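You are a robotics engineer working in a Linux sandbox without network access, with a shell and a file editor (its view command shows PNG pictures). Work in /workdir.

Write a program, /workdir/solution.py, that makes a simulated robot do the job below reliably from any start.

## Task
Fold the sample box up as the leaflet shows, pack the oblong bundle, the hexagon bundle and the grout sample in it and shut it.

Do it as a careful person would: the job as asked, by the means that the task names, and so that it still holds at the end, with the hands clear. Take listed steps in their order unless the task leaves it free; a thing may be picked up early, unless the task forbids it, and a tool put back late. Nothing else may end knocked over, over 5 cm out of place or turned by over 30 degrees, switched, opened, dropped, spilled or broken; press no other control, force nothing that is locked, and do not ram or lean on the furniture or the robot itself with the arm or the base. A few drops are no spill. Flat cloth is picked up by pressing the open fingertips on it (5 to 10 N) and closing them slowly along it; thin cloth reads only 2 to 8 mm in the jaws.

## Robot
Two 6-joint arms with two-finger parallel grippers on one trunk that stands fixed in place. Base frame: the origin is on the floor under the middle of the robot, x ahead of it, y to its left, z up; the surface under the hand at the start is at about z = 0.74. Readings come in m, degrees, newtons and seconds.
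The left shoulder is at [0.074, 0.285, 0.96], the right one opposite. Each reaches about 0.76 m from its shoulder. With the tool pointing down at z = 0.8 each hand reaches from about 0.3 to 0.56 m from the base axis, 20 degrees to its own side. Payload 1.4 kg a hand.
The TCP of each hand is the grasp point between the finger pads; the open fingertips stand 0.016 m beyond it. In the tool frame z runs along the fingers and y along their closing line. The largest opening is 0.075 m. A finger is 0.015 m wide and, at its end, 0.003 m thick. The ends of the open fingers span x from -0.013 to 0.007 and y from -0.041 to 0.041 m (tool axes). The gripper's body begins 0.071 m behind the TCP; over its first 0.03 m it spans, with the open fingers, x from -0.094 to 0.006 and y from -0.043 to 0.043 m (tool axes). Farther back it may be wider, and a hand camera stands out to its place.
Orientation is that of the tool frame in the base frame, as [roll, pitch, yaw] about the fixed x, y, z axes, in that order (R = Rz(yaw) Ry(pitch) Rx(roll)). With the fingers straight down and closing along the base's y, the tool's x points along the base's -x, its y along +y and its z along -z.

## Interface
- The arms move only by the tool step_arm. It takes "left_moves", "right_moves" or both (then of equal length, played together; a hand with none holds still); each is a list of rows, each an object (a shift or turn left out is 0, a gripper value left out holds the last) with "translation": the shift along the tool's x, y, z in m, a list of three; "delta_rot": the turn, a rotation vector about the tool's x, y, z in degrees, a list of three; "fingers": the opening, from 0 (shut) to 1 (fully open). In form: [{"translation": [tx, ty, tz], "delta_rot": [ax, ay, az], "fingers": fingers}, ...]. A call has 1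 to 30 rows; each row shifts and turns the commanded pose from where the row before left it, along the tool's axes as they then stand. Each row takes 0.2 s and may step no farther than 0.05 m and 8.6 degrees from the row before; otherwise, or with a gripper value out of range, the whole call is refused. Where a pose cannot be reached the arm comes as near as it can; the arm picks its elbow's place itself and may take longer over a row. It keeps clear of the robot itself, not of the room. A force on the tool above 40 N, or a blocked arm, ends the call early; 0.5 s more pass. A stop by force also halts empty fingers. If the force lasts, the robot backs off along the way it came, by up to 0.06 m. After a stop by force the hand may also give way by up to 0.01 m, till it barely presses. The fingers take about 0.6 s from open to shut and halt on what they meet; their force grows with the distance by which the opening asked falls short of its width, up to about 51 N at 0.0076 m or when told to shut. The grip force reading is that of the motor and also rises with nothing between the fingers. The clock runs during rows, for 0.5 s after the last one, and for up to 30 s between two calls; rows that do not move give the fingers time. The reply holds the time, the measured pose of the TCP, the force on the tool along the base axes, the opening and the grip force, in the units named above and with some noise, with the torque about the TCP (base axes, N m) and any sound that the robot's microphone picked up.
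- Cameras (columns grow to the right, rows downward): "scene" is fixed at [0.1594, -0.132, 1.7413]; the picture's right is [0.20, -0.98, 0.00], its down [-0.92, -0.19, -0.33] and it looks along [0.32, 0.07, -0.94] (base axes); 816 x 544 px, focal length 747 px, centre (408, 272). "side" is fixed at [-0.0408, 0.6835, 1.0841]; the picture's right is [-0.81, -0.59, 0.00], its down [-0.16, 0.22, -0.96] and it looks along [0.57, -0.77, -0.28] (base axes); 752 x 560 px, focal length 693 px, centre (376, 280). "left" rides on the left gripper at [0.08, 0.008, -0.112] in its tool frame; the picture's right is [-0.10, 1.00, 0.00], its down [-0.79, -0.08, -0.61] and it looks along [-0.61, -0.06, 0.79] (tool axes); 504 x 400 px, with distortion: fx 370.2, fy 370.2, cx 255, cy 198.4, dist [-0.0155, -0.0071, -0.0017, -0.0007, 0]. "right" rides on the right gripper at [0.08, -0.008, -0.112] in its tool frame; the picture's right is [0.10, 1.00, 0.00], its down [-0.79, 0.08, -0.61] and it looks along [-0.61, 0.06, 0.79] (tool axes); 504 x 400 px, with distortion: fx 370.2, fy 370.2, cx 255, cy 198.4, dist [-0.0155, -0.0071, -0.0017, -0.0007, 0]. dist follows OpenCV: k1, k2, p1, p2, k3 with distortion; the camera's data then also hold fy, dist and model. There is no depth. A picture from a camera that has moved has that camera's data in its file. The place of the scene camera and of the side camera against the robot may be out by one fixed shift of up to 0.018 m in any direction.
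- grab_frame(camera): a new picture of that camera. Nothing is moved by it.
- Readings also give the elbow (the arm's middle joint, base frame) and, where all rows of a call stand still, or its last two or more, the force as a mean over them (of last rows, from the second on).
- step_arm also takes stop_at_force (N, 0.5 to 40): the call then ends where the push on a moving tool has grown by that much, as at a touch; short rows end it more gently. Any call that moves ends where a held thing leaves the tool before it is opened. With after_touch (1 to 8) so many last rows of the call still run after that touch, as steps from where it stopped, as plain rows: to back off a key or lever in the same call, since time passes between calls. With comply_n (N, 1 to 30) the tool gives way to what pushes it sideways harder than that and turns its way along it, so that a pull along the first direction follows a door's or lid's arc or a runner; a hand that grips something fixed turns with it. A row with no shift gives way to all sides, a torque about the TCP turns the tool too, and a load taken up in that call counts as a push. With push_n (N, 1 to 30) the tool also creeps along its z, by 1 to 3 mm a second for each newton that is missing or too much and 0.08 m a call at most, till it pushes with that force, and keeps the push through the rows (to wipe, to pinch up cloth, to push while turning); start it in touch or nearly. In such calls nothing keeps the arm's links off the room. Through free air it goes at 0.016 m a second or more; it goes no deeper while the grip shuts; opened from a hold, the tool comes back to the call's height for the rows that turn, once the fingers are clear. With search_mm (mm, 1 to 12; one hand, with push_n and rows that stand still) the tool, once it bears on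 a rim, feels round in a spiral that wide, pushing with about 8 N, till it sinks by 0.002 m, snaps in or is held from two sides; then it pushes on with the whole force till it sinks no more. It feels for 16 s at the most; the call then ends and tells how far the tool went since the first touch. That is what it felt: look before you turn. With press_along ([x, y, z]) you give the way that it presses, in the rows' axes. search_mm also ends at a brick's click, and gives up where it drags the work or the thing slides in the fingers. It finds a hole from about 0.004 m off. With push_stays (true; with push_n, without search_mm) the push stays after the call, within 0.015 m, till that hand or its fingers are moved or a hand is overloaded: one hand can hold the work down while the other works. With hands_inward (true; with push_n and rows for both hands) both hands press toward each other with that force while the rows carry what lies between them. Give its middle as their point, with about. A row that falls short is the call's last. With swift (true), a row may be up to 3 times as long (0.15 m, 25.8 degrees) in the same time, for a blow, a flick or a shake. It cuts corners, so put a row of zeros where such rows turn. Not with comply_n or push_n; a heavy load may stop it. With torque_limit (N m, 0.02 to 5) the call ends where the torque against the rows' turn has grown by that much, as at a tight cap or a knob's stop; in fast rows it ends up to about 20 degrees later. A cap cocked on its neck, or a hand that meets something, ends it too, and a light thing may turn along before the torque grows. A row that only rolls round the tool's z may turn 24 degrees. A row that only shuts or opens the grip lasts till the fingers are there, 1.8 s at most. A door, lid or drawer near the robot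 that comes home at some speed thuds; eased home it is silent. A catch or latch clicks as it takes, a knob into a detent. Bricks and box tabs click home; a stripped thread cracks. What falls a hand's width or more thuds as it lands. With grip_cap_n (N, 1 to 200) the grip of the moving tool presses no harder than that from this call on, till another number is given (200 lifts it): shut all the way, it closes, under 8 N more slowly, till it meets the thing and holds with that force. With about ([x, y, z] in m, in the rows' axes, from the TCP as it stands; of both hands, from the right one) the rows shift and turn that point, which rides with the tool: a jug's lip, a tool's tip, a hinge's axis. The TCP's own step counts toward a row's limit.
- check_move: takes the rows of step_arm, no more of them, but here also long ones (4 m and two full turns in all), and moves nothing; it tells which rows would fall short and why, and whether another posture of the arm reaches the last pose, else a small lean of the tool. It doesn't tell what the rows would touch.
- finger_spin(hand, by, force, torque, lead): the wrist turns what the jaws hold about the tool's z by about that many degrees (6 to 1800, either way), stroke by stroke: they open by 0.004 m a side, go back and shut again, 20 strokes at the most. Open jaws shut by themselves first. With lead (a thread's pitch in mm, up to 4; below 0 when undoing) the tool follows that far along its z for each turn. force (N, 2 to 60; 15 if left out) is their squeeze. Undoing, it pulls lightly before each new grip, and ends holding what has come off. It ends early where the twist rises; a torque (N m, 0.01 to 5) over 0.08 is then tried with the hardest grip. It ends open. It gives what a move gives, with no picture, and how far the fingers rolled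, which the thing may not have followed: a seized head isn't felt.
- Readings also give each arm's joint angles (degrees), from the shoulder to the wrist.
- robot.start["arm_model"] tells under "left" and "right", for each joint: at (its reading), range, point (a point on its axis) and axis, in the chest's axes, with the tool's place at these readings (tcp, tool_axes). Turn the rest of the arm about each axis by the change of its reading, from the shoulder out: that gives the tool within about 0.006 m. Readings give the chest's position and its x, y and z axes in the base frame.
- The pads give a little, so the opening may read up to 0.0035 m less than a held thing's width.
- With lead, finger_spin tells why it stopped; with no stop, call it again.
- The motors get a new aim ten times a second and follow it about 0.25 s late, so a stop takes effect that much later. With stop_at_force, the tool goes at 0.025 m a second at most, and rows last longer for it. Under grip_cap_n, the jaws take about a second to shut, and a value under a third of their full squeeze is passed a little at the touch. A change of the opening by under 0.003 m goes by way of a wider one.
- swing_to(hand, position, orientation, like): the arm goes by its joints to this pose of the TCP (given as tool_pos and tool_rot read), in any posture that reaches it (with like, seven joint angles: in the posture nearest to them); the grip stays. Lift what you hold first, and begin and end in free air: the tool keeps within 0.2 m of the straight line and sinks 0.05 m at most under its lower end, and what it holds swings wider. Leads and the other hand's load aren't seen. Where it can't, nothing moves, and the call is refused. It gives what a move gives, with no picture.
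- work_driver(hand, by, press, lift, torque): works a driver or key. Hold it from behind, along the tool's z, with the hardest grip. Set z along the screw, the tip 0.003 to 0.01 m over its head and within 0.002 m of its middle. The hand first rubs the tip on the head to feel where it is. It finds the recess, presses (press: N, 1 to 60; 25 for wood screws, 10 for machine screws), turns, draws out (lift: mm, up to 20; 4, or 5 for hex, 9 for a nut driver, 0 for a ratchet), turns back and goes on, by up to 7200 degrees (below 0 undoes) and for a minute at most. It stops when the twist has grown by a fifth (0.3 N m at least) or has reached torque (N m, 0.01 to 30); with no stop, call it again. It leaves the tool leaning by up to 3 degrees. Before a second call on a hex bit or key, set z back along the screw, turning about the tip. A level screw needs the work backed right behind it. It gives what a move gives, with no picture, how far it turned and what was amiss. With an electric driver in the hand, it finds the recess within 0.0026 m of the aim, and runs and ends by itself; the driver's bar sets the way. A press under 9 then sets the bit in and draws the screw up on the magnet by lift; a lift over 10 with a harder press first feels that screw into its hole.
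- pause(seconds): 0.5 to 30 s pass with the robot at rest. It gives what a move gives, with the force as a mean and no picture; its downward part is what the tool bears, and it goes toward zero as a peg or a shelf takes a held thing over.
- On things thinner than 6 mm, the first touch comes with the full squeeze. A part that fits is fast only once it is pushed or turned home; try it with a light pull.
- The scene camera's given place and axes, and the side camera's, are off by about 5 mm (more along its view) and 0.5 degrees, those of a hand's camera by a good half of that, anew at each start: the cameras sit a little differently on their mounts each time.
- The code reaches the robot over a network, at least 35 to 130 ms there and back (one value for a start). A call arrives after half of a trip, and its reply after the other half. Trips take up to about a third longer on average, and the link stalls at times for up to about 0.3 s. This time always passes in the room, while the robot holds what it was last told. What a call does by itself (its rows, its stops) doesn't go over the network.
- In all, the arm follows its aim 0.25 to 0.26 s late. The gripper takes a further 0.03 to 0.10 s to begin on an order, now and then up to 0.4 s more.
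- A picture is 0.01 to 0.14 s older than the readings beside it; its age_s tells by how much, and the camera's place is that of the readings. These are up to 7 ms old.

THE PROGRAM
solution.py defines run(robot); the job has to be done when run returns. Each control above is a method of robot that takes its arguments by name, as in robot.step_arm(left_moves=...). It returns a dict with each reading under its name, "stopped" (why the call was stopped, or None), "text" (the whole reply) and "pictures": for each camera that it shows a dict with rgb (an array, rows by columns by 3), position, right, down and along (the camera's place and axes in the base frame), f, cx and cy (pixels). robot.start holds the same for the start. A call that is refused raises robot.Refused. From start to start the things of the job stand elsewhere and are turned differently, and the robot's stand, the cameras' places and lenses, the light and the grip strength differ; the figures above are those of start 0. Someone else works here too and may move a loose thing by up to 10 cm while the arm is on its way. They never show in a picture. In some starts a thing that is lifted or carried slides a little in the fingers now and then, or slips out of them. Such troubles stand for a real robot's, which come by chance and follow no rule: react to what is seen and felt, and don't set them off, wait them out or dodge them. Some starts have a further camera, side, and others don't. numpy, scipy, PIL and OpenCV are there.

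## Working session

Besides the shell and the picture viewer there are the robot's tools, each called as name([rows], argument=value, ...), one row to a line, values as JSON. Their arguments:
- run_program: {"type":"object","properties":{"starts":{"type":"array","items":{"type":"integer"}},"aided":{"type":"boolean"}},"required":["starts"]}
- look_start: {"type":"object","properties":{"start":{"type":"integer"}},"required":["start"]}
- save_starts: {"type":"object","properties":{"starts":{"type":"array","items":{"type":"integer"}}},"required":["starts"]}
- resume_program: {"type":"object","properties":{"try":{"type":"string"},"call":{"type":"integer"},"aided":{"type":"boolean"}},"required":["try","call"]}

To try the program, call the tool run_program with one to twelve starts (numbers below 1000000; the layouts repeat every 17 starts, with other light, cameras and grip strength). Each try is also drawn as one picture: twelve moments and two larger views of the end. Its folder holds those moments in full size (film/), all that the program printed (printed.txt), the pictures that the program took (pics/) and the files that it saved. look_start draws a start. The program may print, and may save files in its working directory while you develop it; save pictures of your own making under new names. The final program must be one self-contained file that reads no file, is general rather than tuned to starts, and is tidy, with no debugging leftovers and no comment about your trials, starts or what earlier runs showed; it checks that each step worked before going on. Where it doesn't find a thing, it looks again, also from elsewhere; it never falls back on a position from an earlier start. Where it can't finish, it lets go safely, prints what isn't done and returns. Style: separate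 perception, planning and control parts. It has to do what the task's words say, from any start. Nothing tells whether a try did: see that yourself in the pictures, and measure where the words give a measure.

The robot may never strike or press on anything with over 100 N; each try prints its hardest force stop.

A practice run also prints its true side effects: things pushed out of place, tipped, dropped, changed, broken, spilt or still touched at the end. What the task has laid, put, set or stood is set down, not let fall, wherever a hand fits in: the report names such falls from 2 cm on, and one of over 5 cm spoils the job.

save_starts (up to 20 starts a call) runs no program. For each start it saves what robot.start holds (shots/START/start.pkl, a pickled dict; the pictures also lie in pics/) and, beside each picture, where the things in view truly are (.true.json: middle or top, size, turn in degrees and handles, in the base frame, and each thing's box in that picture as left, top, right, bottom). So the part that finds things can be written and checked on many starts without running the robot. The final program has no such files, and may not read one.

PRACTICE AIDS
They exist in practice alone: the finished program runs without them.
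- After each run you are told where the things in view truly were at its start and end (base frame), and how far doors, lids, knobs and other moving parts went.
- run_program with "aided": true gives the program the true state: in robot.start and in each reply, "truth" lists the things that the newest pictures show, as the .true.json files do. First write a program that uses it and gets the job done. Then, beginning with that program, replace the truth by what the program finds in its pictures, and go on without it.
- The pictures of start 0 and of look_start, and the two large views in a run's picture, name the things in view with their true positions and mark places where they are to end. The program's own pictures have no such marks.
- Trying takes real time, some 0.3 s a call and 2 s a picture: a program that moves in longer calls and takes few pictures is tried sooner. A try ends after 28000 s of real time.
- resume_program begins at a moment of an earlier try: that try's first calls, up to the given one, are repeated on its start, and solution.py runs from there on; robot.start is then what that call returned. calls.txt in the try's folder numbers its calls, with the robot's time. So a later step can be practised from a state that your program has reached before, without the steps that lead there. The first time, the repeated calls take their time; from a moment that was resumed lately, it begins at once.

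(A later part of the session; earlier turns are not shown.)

View /tmp/m.png

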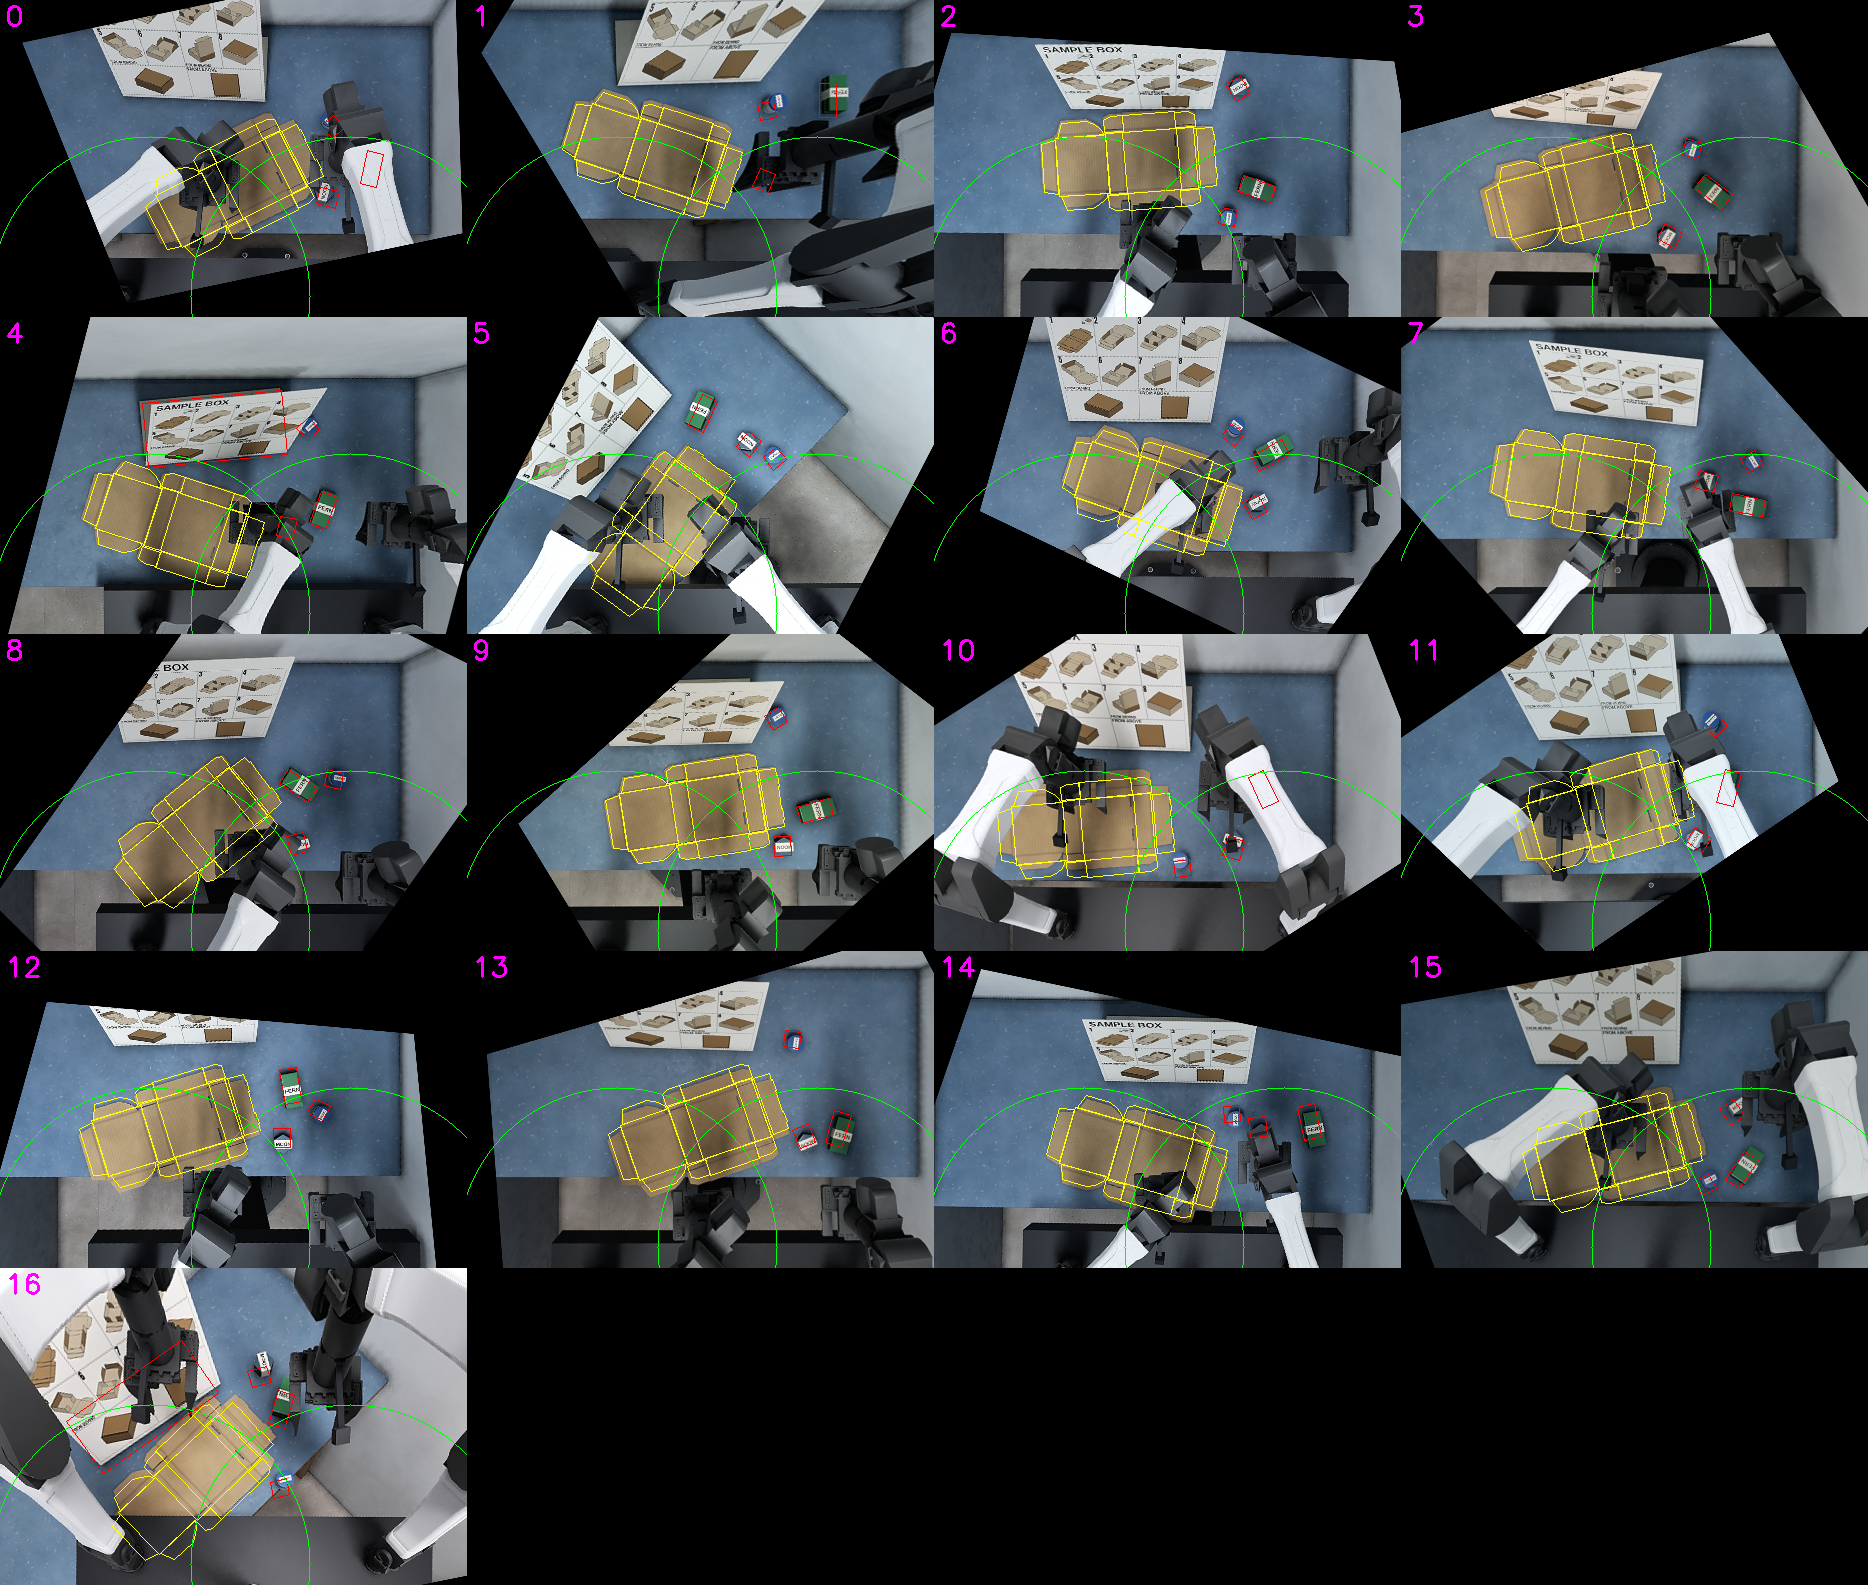

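```bash
cd /workdir; ls; ls dev runs; wc -l dev/*.py; cat dev/kin.py dev/model.py
```

```text
__pycache__
dev
pics
runs
shots
solution.py
start0
dev:
an1.py
an2.py
an3.py
ctl.py
devh.py
e1.py
e2.py
e3.py
e4.py
e5.py
e6.py
e7.py
e8.py
e9.py
exp_base.py
fing.py
fit0.py
kin.py
mk.sh
model.py
mont.py
off.py
see.py
t1.py
util.py

runs:
002_start0
003_start14
004_start14
005_start9
006_start9
007_start9
008_start9
009_start9
010_start9
011_start9
012_start9
013_start9
014_start9
015_start9
   20 dev/an1.py
   42 dev/an2.py
   17 dev/an3.py
  164 dev/ctl.py
   69 dev/devh.py
   21 dev/e1.py
   30 dev/e2.py
   25 dev/e3.py
   23 dev/e4.py
   27 dev/e5.py
   52 dev/e6.py
   44 dev/e7.py
   42 dev/e8.py
   44 dev/e9.py
   65 dev/exp_base.py
   66 dev/fing.py
   56 dev/fit0.py
  133 dev/kin.py
   73 dev/model.py
   10 dev/mont.py
   11 dev/off.py
  388 dev/see.py
   12 dev/t1.py
   24 dev/util.py
 1458 total
import numpy as np
import cv2
from scipy.spatial.transform import Rotation as Rot

X, Y, Z = np.eye(3)
HANDS = ("left", "right")


def unit(v):
    v = np.asarray(v, float)
    return v / np.linalg.norm(v, axis=-1, keepdims=True)


def turn(axis, degrees):
    return cv2.Rodrigues(unit(axis) * np.radians(degrees))[0]


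def pose(R=np.eye(3), p=(0, 0, 0)):
    T = np.eye(4)
    T[:3, :3], T[:3, 3] = R, p
    return T


def inv(T):
    return pose(T[:3, :3].T, -T[:3, :3].T @ T[:3, 3])


def apply(T, points):
    return np.asarray(points, float) @ T[:3, :3].T + T[:3, 3]


def about(point, axis, degrees):
    R = turn(axis, degrees)
    return pose(R, np.asarray(point, float) - R @ point)


def shifted(T, by):
    return pose(T[:3, :3], T[:3, 3] + by)


def rotvec(R):
    return np.degrees(Rot.from_matrix(R).as_rotvec())


def aim(along, x_hint):
    """Tool axes with the fingers along one direction and x nearest to another."""
    z = unit(along)
    y = unit(np.cross(z, x_hint))
    return np.stack([np.cross(y, z), y, z], 1)


def blend(A, B, s):
    w = Rot.from_matrix(A[:3, :3].T @ B[:3, :3]).as_rotvec()
    return pose(A[:3, :3] @ cv2.Rodrigues(w * s)[0], A[:3, 3] * (1 - s) + B[:3, 3] * s)


def wrap(degrees):
    return (np.asarray(degrees) + 180.0) % 360.0 - 180.0


class Arm:
    """Closed-form kinematics: base yaw, three parallel pitch joints, wrist yaw and roll."""

    def __init__(self, model, chest):
        used = [0, 1, 3, 4, 5, 6]
        self.at = np.array(model["at"])[used]
        self.range = np.array(model["range"])[used]
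        self.point = apply(chest, model["point"])[used]
        self.axis = unit(np.array(model["axis"])[used] @ chest[:3, :3].T)
        self.tool = chest @ pose(Rot.from_matrix(np.array(model["tool_axes"]).T).as_matrix(), model["tcp"])
        p, a = self.point, self.axis
        wrist = p[5] + a[5] * ((p[4] - p[5]) @ a[5])
        self.wrist_in_tool = apply(inv(self.tool), wrist)
        out = np.cross(a[1], Z)
        self.heading = np.arctan2(out[1], out[0])
        flat = lambda v: complex(v @ out, v @ Z)
        self.shoulder = flat(p[1] - p[0])
        self.upper, self.fore, self.neck = flat(p[2] - p[1]), flat(p[3] - p[2]), flat(wrist - p[3])
        self.neck_axis = flat(a[4])
        self.wrist_at = self._wrist_angles(self.tool[None, :3, :3], a[1][None], a[4][None])

    def _wrist_angles(self, R, normal, neck_axis):
        roll_axis = R[:, :, 2] * np.sign(self.axis[5] @ self.tool[:3, 2])
        yaw = np.arctan2((np.cross(normal, roll_axis) * neck_axis).sum(1), (normal * roll_axis).sum(1))
        roll = np.arctan2((np.cross(neck_axis, R[:, :, 0]) * roll_axis).sum(1), (neck_axis * R[:, :, 0]).sum(1))
        return np.degrees(np.stack([yaw, roll], 1))

    def forward(self, q):
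        T = np.eye(4)
        for point, axis, change in zip(self.point, self.axis, q - self.at):
            T = T @ about(point, axis, change)
        return T @ self.tool

    def inverse(self, poses):
        """Joint angles, margin to the joints' ends (degrees) and skeleton for many tool poses."""
        poses = np.asarray(poses).reshape(-1, 4, 4)
        R = poses[:, :3, :3]
        wrist = poses[:, :3, 3] + R @ self.wrist_in_tool
        d = wrist - self.point[0]
        heading = np.arctan2(d[:, 1], d[:, 0])
        out = np.stack([np.cos(heading), np.sin(heading), 0 * heading], 1)
        normal = np.cross(Z, out)
        side = np.sign(np.cross(self.axis[1], self.tool[:3, 2]) @ self.axis[4])
        neck_axis = side * unit(np.cross(normal, R[:, :, 2]) + 1e-12)
        neck_turn = ((neck_axis * out).sum(1) + 1j * neck_axis[:, 2]) / self.neck_axis
        neck_turn /= np.abs(neck_turn)
        goal = np.hypot(d[:, 0], d[:, 1]) + 1j * d[:, 2] - self.neck * neck_turn - self.shoulder
        a, b, c = abs(self.upper), abs(self.fore), np.abs(goal)
        cos = (a * a + c * c - b * b) / (2 * a * c)
        upper = a * goal / c * np.exp(1j * np.arccos(np.clip(cos, -1, 1)))
        pitch = -np.degrees(np.angle([upper / self.upper, (goal - upper) / self.fore, neck_turn]))
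        sign = np.sign(self.axis[1:4] @ self.axis[1])
        change = np.column_stack([np.degrees(heading - self.heading) * np.sign(self.axis[0, 2]),
                                  pitch[0], (pitch[1] - pitch[0]) * sign[1], (pitch[2] - pitch[1]) * sign[2],
                                  self._wrist_angles(R, normal, neck_axis) - self.wrist_at])
        middle = self.range.mean(1)
        q = middle + wrap(self.at + change - middle)
        margin = np.minimum(q - self.range[:, 0], self.range[:, 1] - q).min(1)
        margin = np.minimum(margin, (a + b - 0.004 - c) * 600)
        lift = lambda w: self.point[0] + w.real[:, None] * out + w.imag[:, None] * Z
        shoulder = np.full(len(R), self.shoulder)
        skeleton = np.stack([lift(shoulder), lift(shoulder + upper), lift(shoulder + goal), wrist,
                             wrist - side * 0 * neck_axis + neck_axis], 1)
        return q, margin, skeleton

    def axes(self, q):
        """A point on each joint's axis and its direction, at these joint angles."""
        T, points, axes = np.eye(4), [], []
        for point, axis, change in zip(self.point, self.axis, q - self.at):
            points.append(apply(T, point))
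            axes.append(T[:3, :3] @ axis)
            T = T @ about(point, axis, change)
        return np.array(points), np.array(axes)


# ----------------------------------------------------------------------------- the box
# Box frame: origin on the table under the middle of the floor, u across, v toward the lid.

CARD = 0.003
HALF_U, HALF_V, WALL = 0.0915, 0.0815, 0.051
EAR_V, EAR_END = 0.078, 0.136
TOP_V, INNER_V, INNER_END, TAB_END = -0.1325, -0.1395, -0.189, -0.192
LID_V, FLAP_V, FLAP_END = 0.1325, 0.2855, 0.3285
WING_U, WING_END = 0.0875, 0.1305


def _mirror(points, su=1, sv=1):
    points = np.array(points, float) * [su, sv]
    return points if su * sv > 0 else points[::-1]


def _symmetric(half):
    return np.vstack([half, _mirror(half, -1)])


def _panels():
    """name: (parent, point on the crease, crease axis, outline in the flat blank, anticlockwise)."""
    edge = HALF_U + WALL
    side = [(HALF_U, -EAR_V), (edge, -EAR_V), (edge, EAR_V), (HALF_U, EAR_V)]
    ear = [(0.0945, EAR_V), (0.141, EAR_V), (0.141, 0.116), (0.1315, EAR_END), (0.0945, EAR_END)]
    wing = [(WING_U, 0.1385), (0.0985, 0.1415), (0.1095, 0.1505), (0.1205, 0.1655), (WING_END, 0.1865),
            (WING_END, 0.2625), (WING_U, 0.2795)]
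    inner = [(0.034, INNER_END), (0.034, TAB_END), (0.067, TAB_END), (0.067, INNER_END), (0.0875, INNER_END),
             (0.089, INNER_V)]
    panels = {
        "floor": (None, (0, 0), Z, _symmetric([(HALF_U, -HALF_V), (HALF_U, HALF_V)])),
        "front": ("floor", (0, -HALF_V), -X, _symmetric([(HALF_U, TOP_V), (HALF_U, -HALF_V)])),
        "top": ("front", (0, TOP_V), -X, _symmetric([(0.089, INNER_V), (0.089, TOP_V)])),
        "inner": ("top", (0, INNER_V), -X, _symmetric(inner)),
        "back": ("floor", (0, HALF_V), X, _symmetric([(HALF_U, HALF_V), (HALF_U, LID_V)])),
        "lid": ("back", (0, LID_V), X, _symmetric([(WING_U, LID_V), (WING_U, FLAP_V)])),
        "flap": ("lid", (0, FLAP_V), X, _symmetric([(0.0815, FLAP_V), (0.0715, FLAP_END)])),
    }
    for name, s in (("near", -1), ("far", 1)):
        panels[name] = ("floor", (s * HALF_U, 0), -s * Y, _mirror(side, s))
        panels[name + " front ear"] = (name, (0, -EAR_V), -X, _mirror(ear, s, -1))
        panels[name + " back ear"] = (name, (0, EAR_V), X, _mirror(ear, s))
        panels[name + " wing"] = ("lid", (s * WING_U, 0), -s * Y, _mirror(wing, s))
    return panels


PANELS = _panels()
CREASES = [name for name in PANELS if name != "floor"]
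SLOTS = [_mirror([(0.0325, -0.0732), (0.070, -0.0732), (0.070, -0.078), (0.0325, -0.078)], s) for s in (-1, 1)]


def panel_frames(angles):
    """Where each panel of the flat blank is carried by these crease angles, in the box frame."""
    frames = {}
    for name, (parent, point, axis, _) in PANELS.items():
        frames[name] = np.eye(4) if parent is None else \
            frames[parent] @ about([*point, CARD / 2], axis, angles.get(name, 0.0))
    return frames


def at_height(points, z):
    points = np.asarray(points, float)
    return np.column_stack([points, np.broadcast_to(z, len(points))])


# ----------------------------------------------------------------------------- the gripper
# Outline of one finger in tool axes (y counted from its inner face), down the back and up the inner face.

TIP, OPEN = 0.0148, 0.075
FINGER = np.array([(9.0, 21.6, -53.9), (7.4, 6.8, -13.8), (6.7, 2.35, 14.3),
                   (5.4, 0, 14.85), (-5.95, 0, 14.6), (-26.45, 0, -11.95)]) / 1000
```

```bash
cd /workdir; cat dev/ctl.py dev/devh.py dev/e9.py
```

```text
# ----------------------------------------------------------------------------- control

STIFFNESS = np.radians([80.0, 80.0, 80.0, 10.0, 10.0, 10.0])
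FRICTION_LAG = np.array([0.3, 0.8, 0.6, 0.6, 0.5, 0.5])


class Step:
    """A true pose for the tool, the force it is to exert there (at a point given in tool axes) and its opening."""

    def __init__(self, tool, force=(0, 0, 0), at=(0, 0, TIP), fingers=None):
        self.tool, self.force, self.at, self.fingers = tool, np.array(force, float), np.array(at, float), fingers


class Hand:
    """One arm: turns true poses into commands, making up for its joints' offsets, friction and softness."""

    def __init__(self, name, arm, reading):
        self.name, self.arm = name, arm
        self.read(reading)
        self.command, self.aimed, self.way = self.reading, self.joints, np.zeros(6)
        self.lag = np.array([-FRICTION_LAG, FRICTION_LAG])
        self.trim = np.zeros(6)
        self.last = None

    def read(self, reply):
        angles = Rot.from_euler("xyz", reply[self.name + "_tool_rot"], degrees=True)
        self.reading = pose(angles.as_matrix(), reply[self.name + "_tool_pos"])
        self.joints = self.arm.inverse(self.reading)[0][0]
        self.width, self.force = reply[self.name + "_width"], np.array(reply[self.name + "_force"])

    def load(self, joints, step):
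        """The joints' deflection (degrees) that exerts the step's force."""
        points, axes = self.arm.axes(joints)
        return np.cross(axes, apply(step.tool, step.at) - points) @ step.force / STIFFNESS

    def row(self, step, error):
        true = self.arm.inverse(step.tool)[0][0]
        joints = true - error
        change = joints - self.aimed
        self.way = np.clip(self.way + change / 0.15, -1, 1)
        self.trim *= np.exp(-np.abs(change) / 3)
        self.aimed, self.last = joints, step
        lead = self.lag[0] + (self.lag[1] - self.lag[0]) * (self.way + 1) / 2
        limits = self.arm.range
        goal = np.clip(joints + lead + self.trim + self.load(true, step), limits[:, 0] + 0.3, limits[:, 1] - 0.3)
        return self.arm.forward(goal)


class Rig:
    """The robot with what it believes: moves both arms along true poses and takes pictures."""

    def __init__(self, robot):
        self.robot, start = robot, robot.start
        chest = pose(np.array(start["chest axes"]).T, start["chest position"])
        self.hands = {h: Hand(h, Arm(start["arm_model"][h], chest), start) for h in HANDS}
        self.cameras = list(start["pictures"])
        mounts = {h: inv(self.hands[h].reading) @ View(h, start["pictures"][h]).given for h in HANDS}
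        self.belief = Belief({h: self.hands[h].arm for h in HANDS}, mounts)
        self.heard = ""

    def tool(self, name):
        hand = self.hands[name]
        return hand.arm.forward(hand.joints + self.belief.joint_error(name))

    def view(self, camera, picture=None):
        picture = picture or self.robot.grab_frame(camera=camera)["pictures"][camera]
        view = View(camera, picture)
        if camera in HANDS:
            view.joints = self.hands[camera].arm.inverse(view.given @ inv(self.belief.mounts[camera]))[0][0]
        return view

    def _fill(self, name, steps, speed):
        """Steps at the rows' pace, blended between the given ones."""
        hand, out = self.hands[name], []
        before = hand.last or Step(self.tool(name))
        for step in steps:
            way = np.linalg.norm(step.tool[:3, 3] - before.tool[:3, 3])
            angle = np.linalg.norm(rotvec(before.tool[:3, :3].T @ step.tool[:3, :3]))
            push = np.linalg.norm(step.force - before.force)
            count = int(np.ceil(max(way / (0.2 * speed), angle / min(7.0, 2.5 + 40 * speed), push / 4, 1) - 1e-6))
            for s in (np.arange(count) + 1) / count:
                out.append(Step(blend(before.tool, step.tool, s), before.force * (1 - s) + step.force * s,
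                                step.at if step.force.any() else before.at, step.fingers))
            before = step
        return out

    def move(self, speed=0.15, options=None, **ways):
        """Move one hand or both through their steps. Tells whether the move ran to its end."""
        steps = {name: self._fill(name, [s if isinstance(s, Step) else Step(s) for s in
                                         (way if isinstance(way, list) else [way])], speed)
                 for name, way in ways.items()}
        count = max(map(len, steps.values()))
        goals, before = {}, {name: self.hands[name].joints for name in steps}
        for name, way in steps.items():
            way += way[-1:] * (count - len(way))
            hand, error = self.hands[name], self.belief.joint_error(name)
            goals[name] = [(hand.row(step, error), step.fingers) for step in way]
        done = self._send(goals, options or {})
        for name in steps:
            self.belief.arm_moved(name, float(np.exp(-np.abs(self.hands[name].joints - before[name]).max() / 40)))
        return done

    def _send(self, goals, options):
        rows = {name: [] for name in goals}
        for goal in zip(*goals.values()):
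            deltas = [inv(self.hands[name].command) @ T for name, (T, _) in zip(goals, goal)]
            parts = int(max(max(np.linalg.norm(D[:3, 3]) / 0.049, np.linalg.norm(rotvec(D[:3, :3])) / 8.5) for D in deltas)) + 1
            for name, (T, fingers) in zip(goals, goal):
                hand = self.hands[name]
                origin = hand.command
                for i in range(parts):
                    target = blend(origin, T, (i + 1) / parts)
                    D, hand.command = inv(hand.command) @ target, target
                    rows[name].append({"translation": D[:3, 3].tolist(), "delta_rot": rotvec(D[:3, :3]).tolist()})
                    if fingers is not None:
                        rows[name][-1]["fingers"] = float(fingers)
        for first in range(0, len(next(iter(rows.values()))), 30):
            reply = self.robot.step_arm(**{n + "_moves": r[first:first + 30] for n, r in rows.items()}, **options)
            self.note(reply)
            if reply["stopped"] or "out of reach" in reply["text"]:
                for name in goals:
                    self.forget_command(name)
                return False
        return True

    def note(self, reply):
        self.heard += str(reply.get("sound", ""))
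        for hand in self.hands.values():
            hand.read(reply)

    def forget_command(self, name):
        hand = self.hands[name]
        hand.command, hand.aimed, hand.way, hand.last = hand.reading, hand.joints, np.zeros(6), None
        hand.trim = np.zeros(6)

    def learn_friction(self, name):
        """After a free move: what each joint still lacks tells its friction in the direction it came from."""
        hand = self.hands[name]
        lack = np.clip(hand.aimed - hand.joints + hand.trim, -0.6, 0.6)
        hand.lag += 0.3 * lack * np.array([hand.way < -0.99, hand.way > 0.99])
        hand.trim -= 0.3 * lack * (np.abs(hand.way) > 0.99)

    def miss(self, name, point=(0, 0, TIP)):
        return apply(self.hands[name].last.tool, point) - apply(self.tool(name), point)

    def settle(self, *names, within=0.0015, tries=3):
        """Nudge the joints that rest off their aim until the fingertips are where they were sent."""
        for _ in range(tries):
            goals = {}
            for name in names:
                if np.linalg.norm(self.miss(name)) > within:
                    hand, error = self.hands[name], self.belief.joint_error(name)
                    hand.row(hand.last, error)
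                    lack = hand.aimed - hand.joints
                    lack = np.clip(lack, -1, 1) * (np.abs(lack) > 0.08)
                    same = np.sign(lack) * hand.way > 0.5
                    hand.trim += np.where(same, lack, 0.3 * lack)
                    hand.way = np.where(same | (lack == 0), hand.way, np.clip(hand.way + 1.4 * np.sign(lack), -1, 1))
                    goals[name] = [(hand.row(hand.last, error), None)]
            if not goals:
                return
            self._send(goals, {})

import pickle, time
np.set_printoptions(precision=1,suppress=True,linewidth=200)
LOG=open('log.txt','w',buffering=1)
def print(*a): LOG.write(' '.join(map(str,a))+'\n')
TN={'front wall':'front','wall top':'top','inner wall':'inner','back wall':'back','lid flap':'flap','lid':'lid'}
for a,b in(('left','near'),('right','far')): TN.update({a+' side':b,a+' front ear':b+' front ear',a+' back ear':b+' back ear',a+' lid wing':b+' wing'})
CALLS=open('calls.pkl','wb')
class Spy:
    """dev wrapper: counts calls, keeps truth and a record"""
    def __init__(s,robot):
        s.robot=robot;s.start=robot.start;s.Refused=robot.Refused;s.n=0;s.T={};s.fresh={};s.r=robot.start;s.note(robot.start);s.rig=None;s.pics=0
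    def note(s,r):
        s.fresh={}
        for t in r.get('truth') or []:
            n=t['name'].replace('sample box ','');s.T[TN.get(n,n)]=t;s.fresh[TN.get(n,n)]=t
    def __getattr__(s,k):
        def f(**kw):
            r=getattr(s.robot,k)(**kw);s.n+=1
            if r.get('pictures'): s.note(r)
            if 'time_s' in r: s.r=r;pickle.dump((s.n,k,kw,{a:b for a,b in r.items() if a not in('pictures','text')}),CALLS);CALLS.flush()
            known=('time_s','tool_pos','tool_rot','force','torque','width','joint','elbow','chest','taken','stops so far')
            extra=[l for l in r['text'].split('\n') if not any(k in l.split(':')[0] for k in known)]
            if extra or r['stopped']: print('  >>',s.n,r['stopped'],extra)
            return r
        return f
def status(rig,tag='',*hands):
    B=inv(rig.belief.box())
    for h in hands or HANDS:
        H=rig.hands[h]
        if H.last is None: continue
        print(f"{rig.robot.n} t={rig.robot.r['time_s']} {tag} {h[0]} tip",1000*apply(B@rig.tool(h),[0,0,TIP]),'miss',1000*B[:3,:3]@rig.miss(h),'dq',H.aimed-H.joints,'F',B[:3,:3]@H.force,'w %.1f'%(1000*H.width))
def overlay(belief,view,hidden=None):
    im=view.rgb.copy();o=Outline(belief,view,belief.mean,hidden)
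    for p,r in zip(o.pixels,o.rim): cv2.circle(im,tuple(np.round(p).astype(int).tolist()),0,(255,0,0) if r else (0,255,0),-1)
    return im
def record(rig,view,before,ok,hidden=None):
    spy=rig.robot;b=rig.belief
    pickle.dump(dict(view={k:v for k,v in view.__dict__.items() if k in('name','joints','rgb','given','f','centre','focal','dist','size')},before=before,after=(b.mean,b.cov),truth=spy.fresh,hands={h:(H.joints,H.width,H.way) for h,H in rig.hands.items()},mounts=b.mounts),open(f'v{spy.n:03d}_{view.name}.pkl','wb'))
    cv2.imwrite(f'o{spy.n:03d}_{view.name}.jpg',overlay(b,view,hidden)[...,::-1],[cv2.IMWRITE_JPEG_QUALITY,92])
    t=spy.fresh.get('sample box')
    ang=' '.join(f"{''.join(w[0] for w in c.split()) if ' ' in c else c}={b.angle(c):.0f}"+(f"/{spy.fresh[c]['now']:.0f}" if c in spy.fresh else '') for c in CREASES if abs(b.angle(c))>1.5 or abs(spy.fresh.get(c,{}).get('now',0))>1.5)
    print(spy.n,'LOOK',view.name,'ok' if ok else 'NO',b.get('box'),(t['centre'][:2],t['yaw'],t['tilt']) if t else '',ang)
def look(rig,*cams,cheat=True):
    for c in cams:
        v=rig.view(c);b=rig.belief
        if cheat:
            for k,t in rig.robot.fresh.items():
                if k in CREASES: b.reset(k,t['now'],0.3)
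        before=(b.mean.copy(),b.cov.copy());ok=fit_box(b,v);record(rig,v,before,ok)
def lean(az,tilt):
    a,t=np.radians(az),np.radians(tilt)
    return np.array([-np.cos(a)*np.sin(t),-np.sin(a)*np.sin(t),-np.cos(t)])
def tipat(rig,p,along,xh,tip=(0,0,TIP)):
    B=rig.belief.box();R=B[:3,:3]@aim(along,xh)
    return pose(R,apply(B,p)-R@tip)
def begin(robot):
    rig=Rig(Spy(robot));b=rig.belief
    v=rig.view('scene',robot.start['pictures']['scene'])
    at,sc=find_blank(b,v);print('blank',at,sc);b.reset('box',at,[15,15,2]);print(fit_box(b,v),b.get('box'))
    for h in HANDS:
        v=rig.view(h,robot.start['pictures'][h]);print('fingers',fit_fingers(b,v,OPEN),b.get(h+' mount'));before=(b.mean.copy(),b.cov.copy());record(rig,v,before,fit_box(b,v))
    return rig

def tips(rig,h):
    T=inv(rig.belief.box())@rig.tool(h);w=rig.hands[h].width
    print('     tips',1000*apply(T,[0,w/2,TIP]),1000*apply(T,[0,-w/2,TIP]),'roll %.1f pitch %.1f'%tuple(np.degrees(np.arcsin(T[2,[1,0]]))),'err',rig.belief.joint_error(h),'grip',rig.robot.r[h+'_finger_force'])
def close(rig,h,*more):
    b=rig.belief;b.loosen(h+' play',0.5);b.loosen('box',[1,1,.3]);look(rig,h,*more);tips(rig,h)
def straddle(rig,H,o,rho,w,f=0.0,fingers=None,xs=1,dz=0.0,side=0.0,pitch=0.0,share=0.0):
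    """inner fingertip at H (box frame); o = outward"""
    B=rig.belief.box();o=np.array(o,float);r=np.radians(rho)
    z=-Z*np.cos(r)+o*np.sin(r);c=o*np.cos(r)+Z*np.sin(r)
    R=aim(z,xs*np.cross(c,z));s=np.sign(R[:,1]@c);R=R@turn(Y,pitch)
    at=np.array([0,-s*w/2,TIP]);P=np.array(H)+[0,0,dz]
    return Step(B@pose(R,P-R@at),B[:3,:3]@(-f*Z+side*o),at*[1,1-2*share,1],fingers)
def ang(rig,h='right',c='near'):
    rig.view(h);return rig.robot.T[c]['now']
def relook(rig,h='right'):
    b=rig.belief;b.loosen('box',[8,8,2]);look(rig,h)
def run(robot):
    rig=begin(robot);b=rig.belief;Hr=rig.hands['right']
    for i,(u,vr,tl,xh) in enumerate([(-0.06,-0.1,0,-X),(-0.05,-0.06,15,turn(Z,50)@-X)]):
        rig.move(left=tipat(rig,[-0.02,0.2,0.12],lean(120,tl),-X),right=tipat(rig,[u,vr,0.12],lean(-120,tl),xh))
        for h in HANDS: rig.learn_friction(h)
        look(rig,'left','right')
    o=-X;H=np.array([-0.1465,0,CARD])-0.075*o;r0=-3;press=23
    S=lambda rho,w,f=0,fingers=None,**k:straddle(rig,H,o,rho,w,f,fingers,xs=1,**k)
    w=0.075;G=lambda:(rig.robot.r['right_finger_force'],Hr.width)
    rig.move(right=S(r0,w,fingers=1,dz=0.06));relook(rig)
    rig.move(right=S(r0,w,dz=0.012));look(rig,'right');rig.settle('right')
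    rig.move(0.03,right=[S(r0,w,dz=-0.003),S(r0,w,press,share=.2)]);status(rig,'down','right');close(rig,'right')
    rig.move(0.03,dict(grip_cap_n=13),right=[S(r0,0.069,press,0.06/OPEN,share=.2)]*7);status(rig,'squeeze','right');close(rig,'right')
    rig.move(0.1,right=[S(26,0.066,press)]);status(rig,'roll','right');a=ang(rig);print('ANGLE',a,G())
    rig.move(0.1,right=[S(26,0.066,10,1),S(26,0.075,0,1),S(10,0.075,dz=0.06)]);a=ang(rig);print('REST',a);relook(rig)
    if a<5: return
    def L(z,f=0):
        return Step(tipat(rig,[0.04,0.05,z],lean(80,25),turn(Z,80)@X),[0,0,-f],fingers=1)
    def P(phi,off=0.0,f=0,fr=0,h=0.014,tilt=21):
        p=np.radians(phi);d=np.array([-np.cos(p),0,np.sin(p)]);n=np.array([np.sin(p),0,np.cos(p)])
        q=np.radians(max(phi,90-tilt+9));pt=np.array([-0.0915,-0.03,0.0015])+0.051*d-0.0015*n-h*np.array([-np.cos(q),0,np.sin(q)])*[1,1,1]
        pt[0]-=0.0025+off;pt[2]=max(pt[2],0.003)
        return Step(tipat(rig,pt,lean(180,tilt),-Y),b.box()[:3,:3]@(f*n-fr*d),fingers=0)
    print(Hr.arm.inverse([P(x).tool for x in(10,90,150)])[1],rig.hands['left'].arm.inverse(L(0).tool)[1])
    rig.move(left=L(0.06),right=P(60,0.04));look(rig,'left','right')
    rig.move(left=L(0.012),right=P(a,0.008));rig.move(0.03,left=[L(0),L(0.003,25)]);look(rig,'right')
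    rig.move(0.04,right=[P(a,fr=2)]);status(rig,'under');close(rig,'right')
    for goal,hold in ((92,0),(92,0),(92,5),(92,15),(92,30),(92,60),(92,120),(125,0),(125,15),(125,30)):
        rig.move(0.08,right=[P(x,f=min(4,i*1.5),fr=2*(x<50)) for i,x in enumerate(np.linspace(a,goal,8))]);t0=time.time()
        for k in range(0,hold,30): robot.pause(seconds=min(30,hold))
        print('OVER',goal,hold,ang(rig),'wall',round(time.time()-t0,1))
        rig.move(0.1,right=[P(x,off=0.004) for x in np.linspace(goal,max(36,a-8),6)]);a=ang(rig);print('REST',a)
        if a<35: return
```

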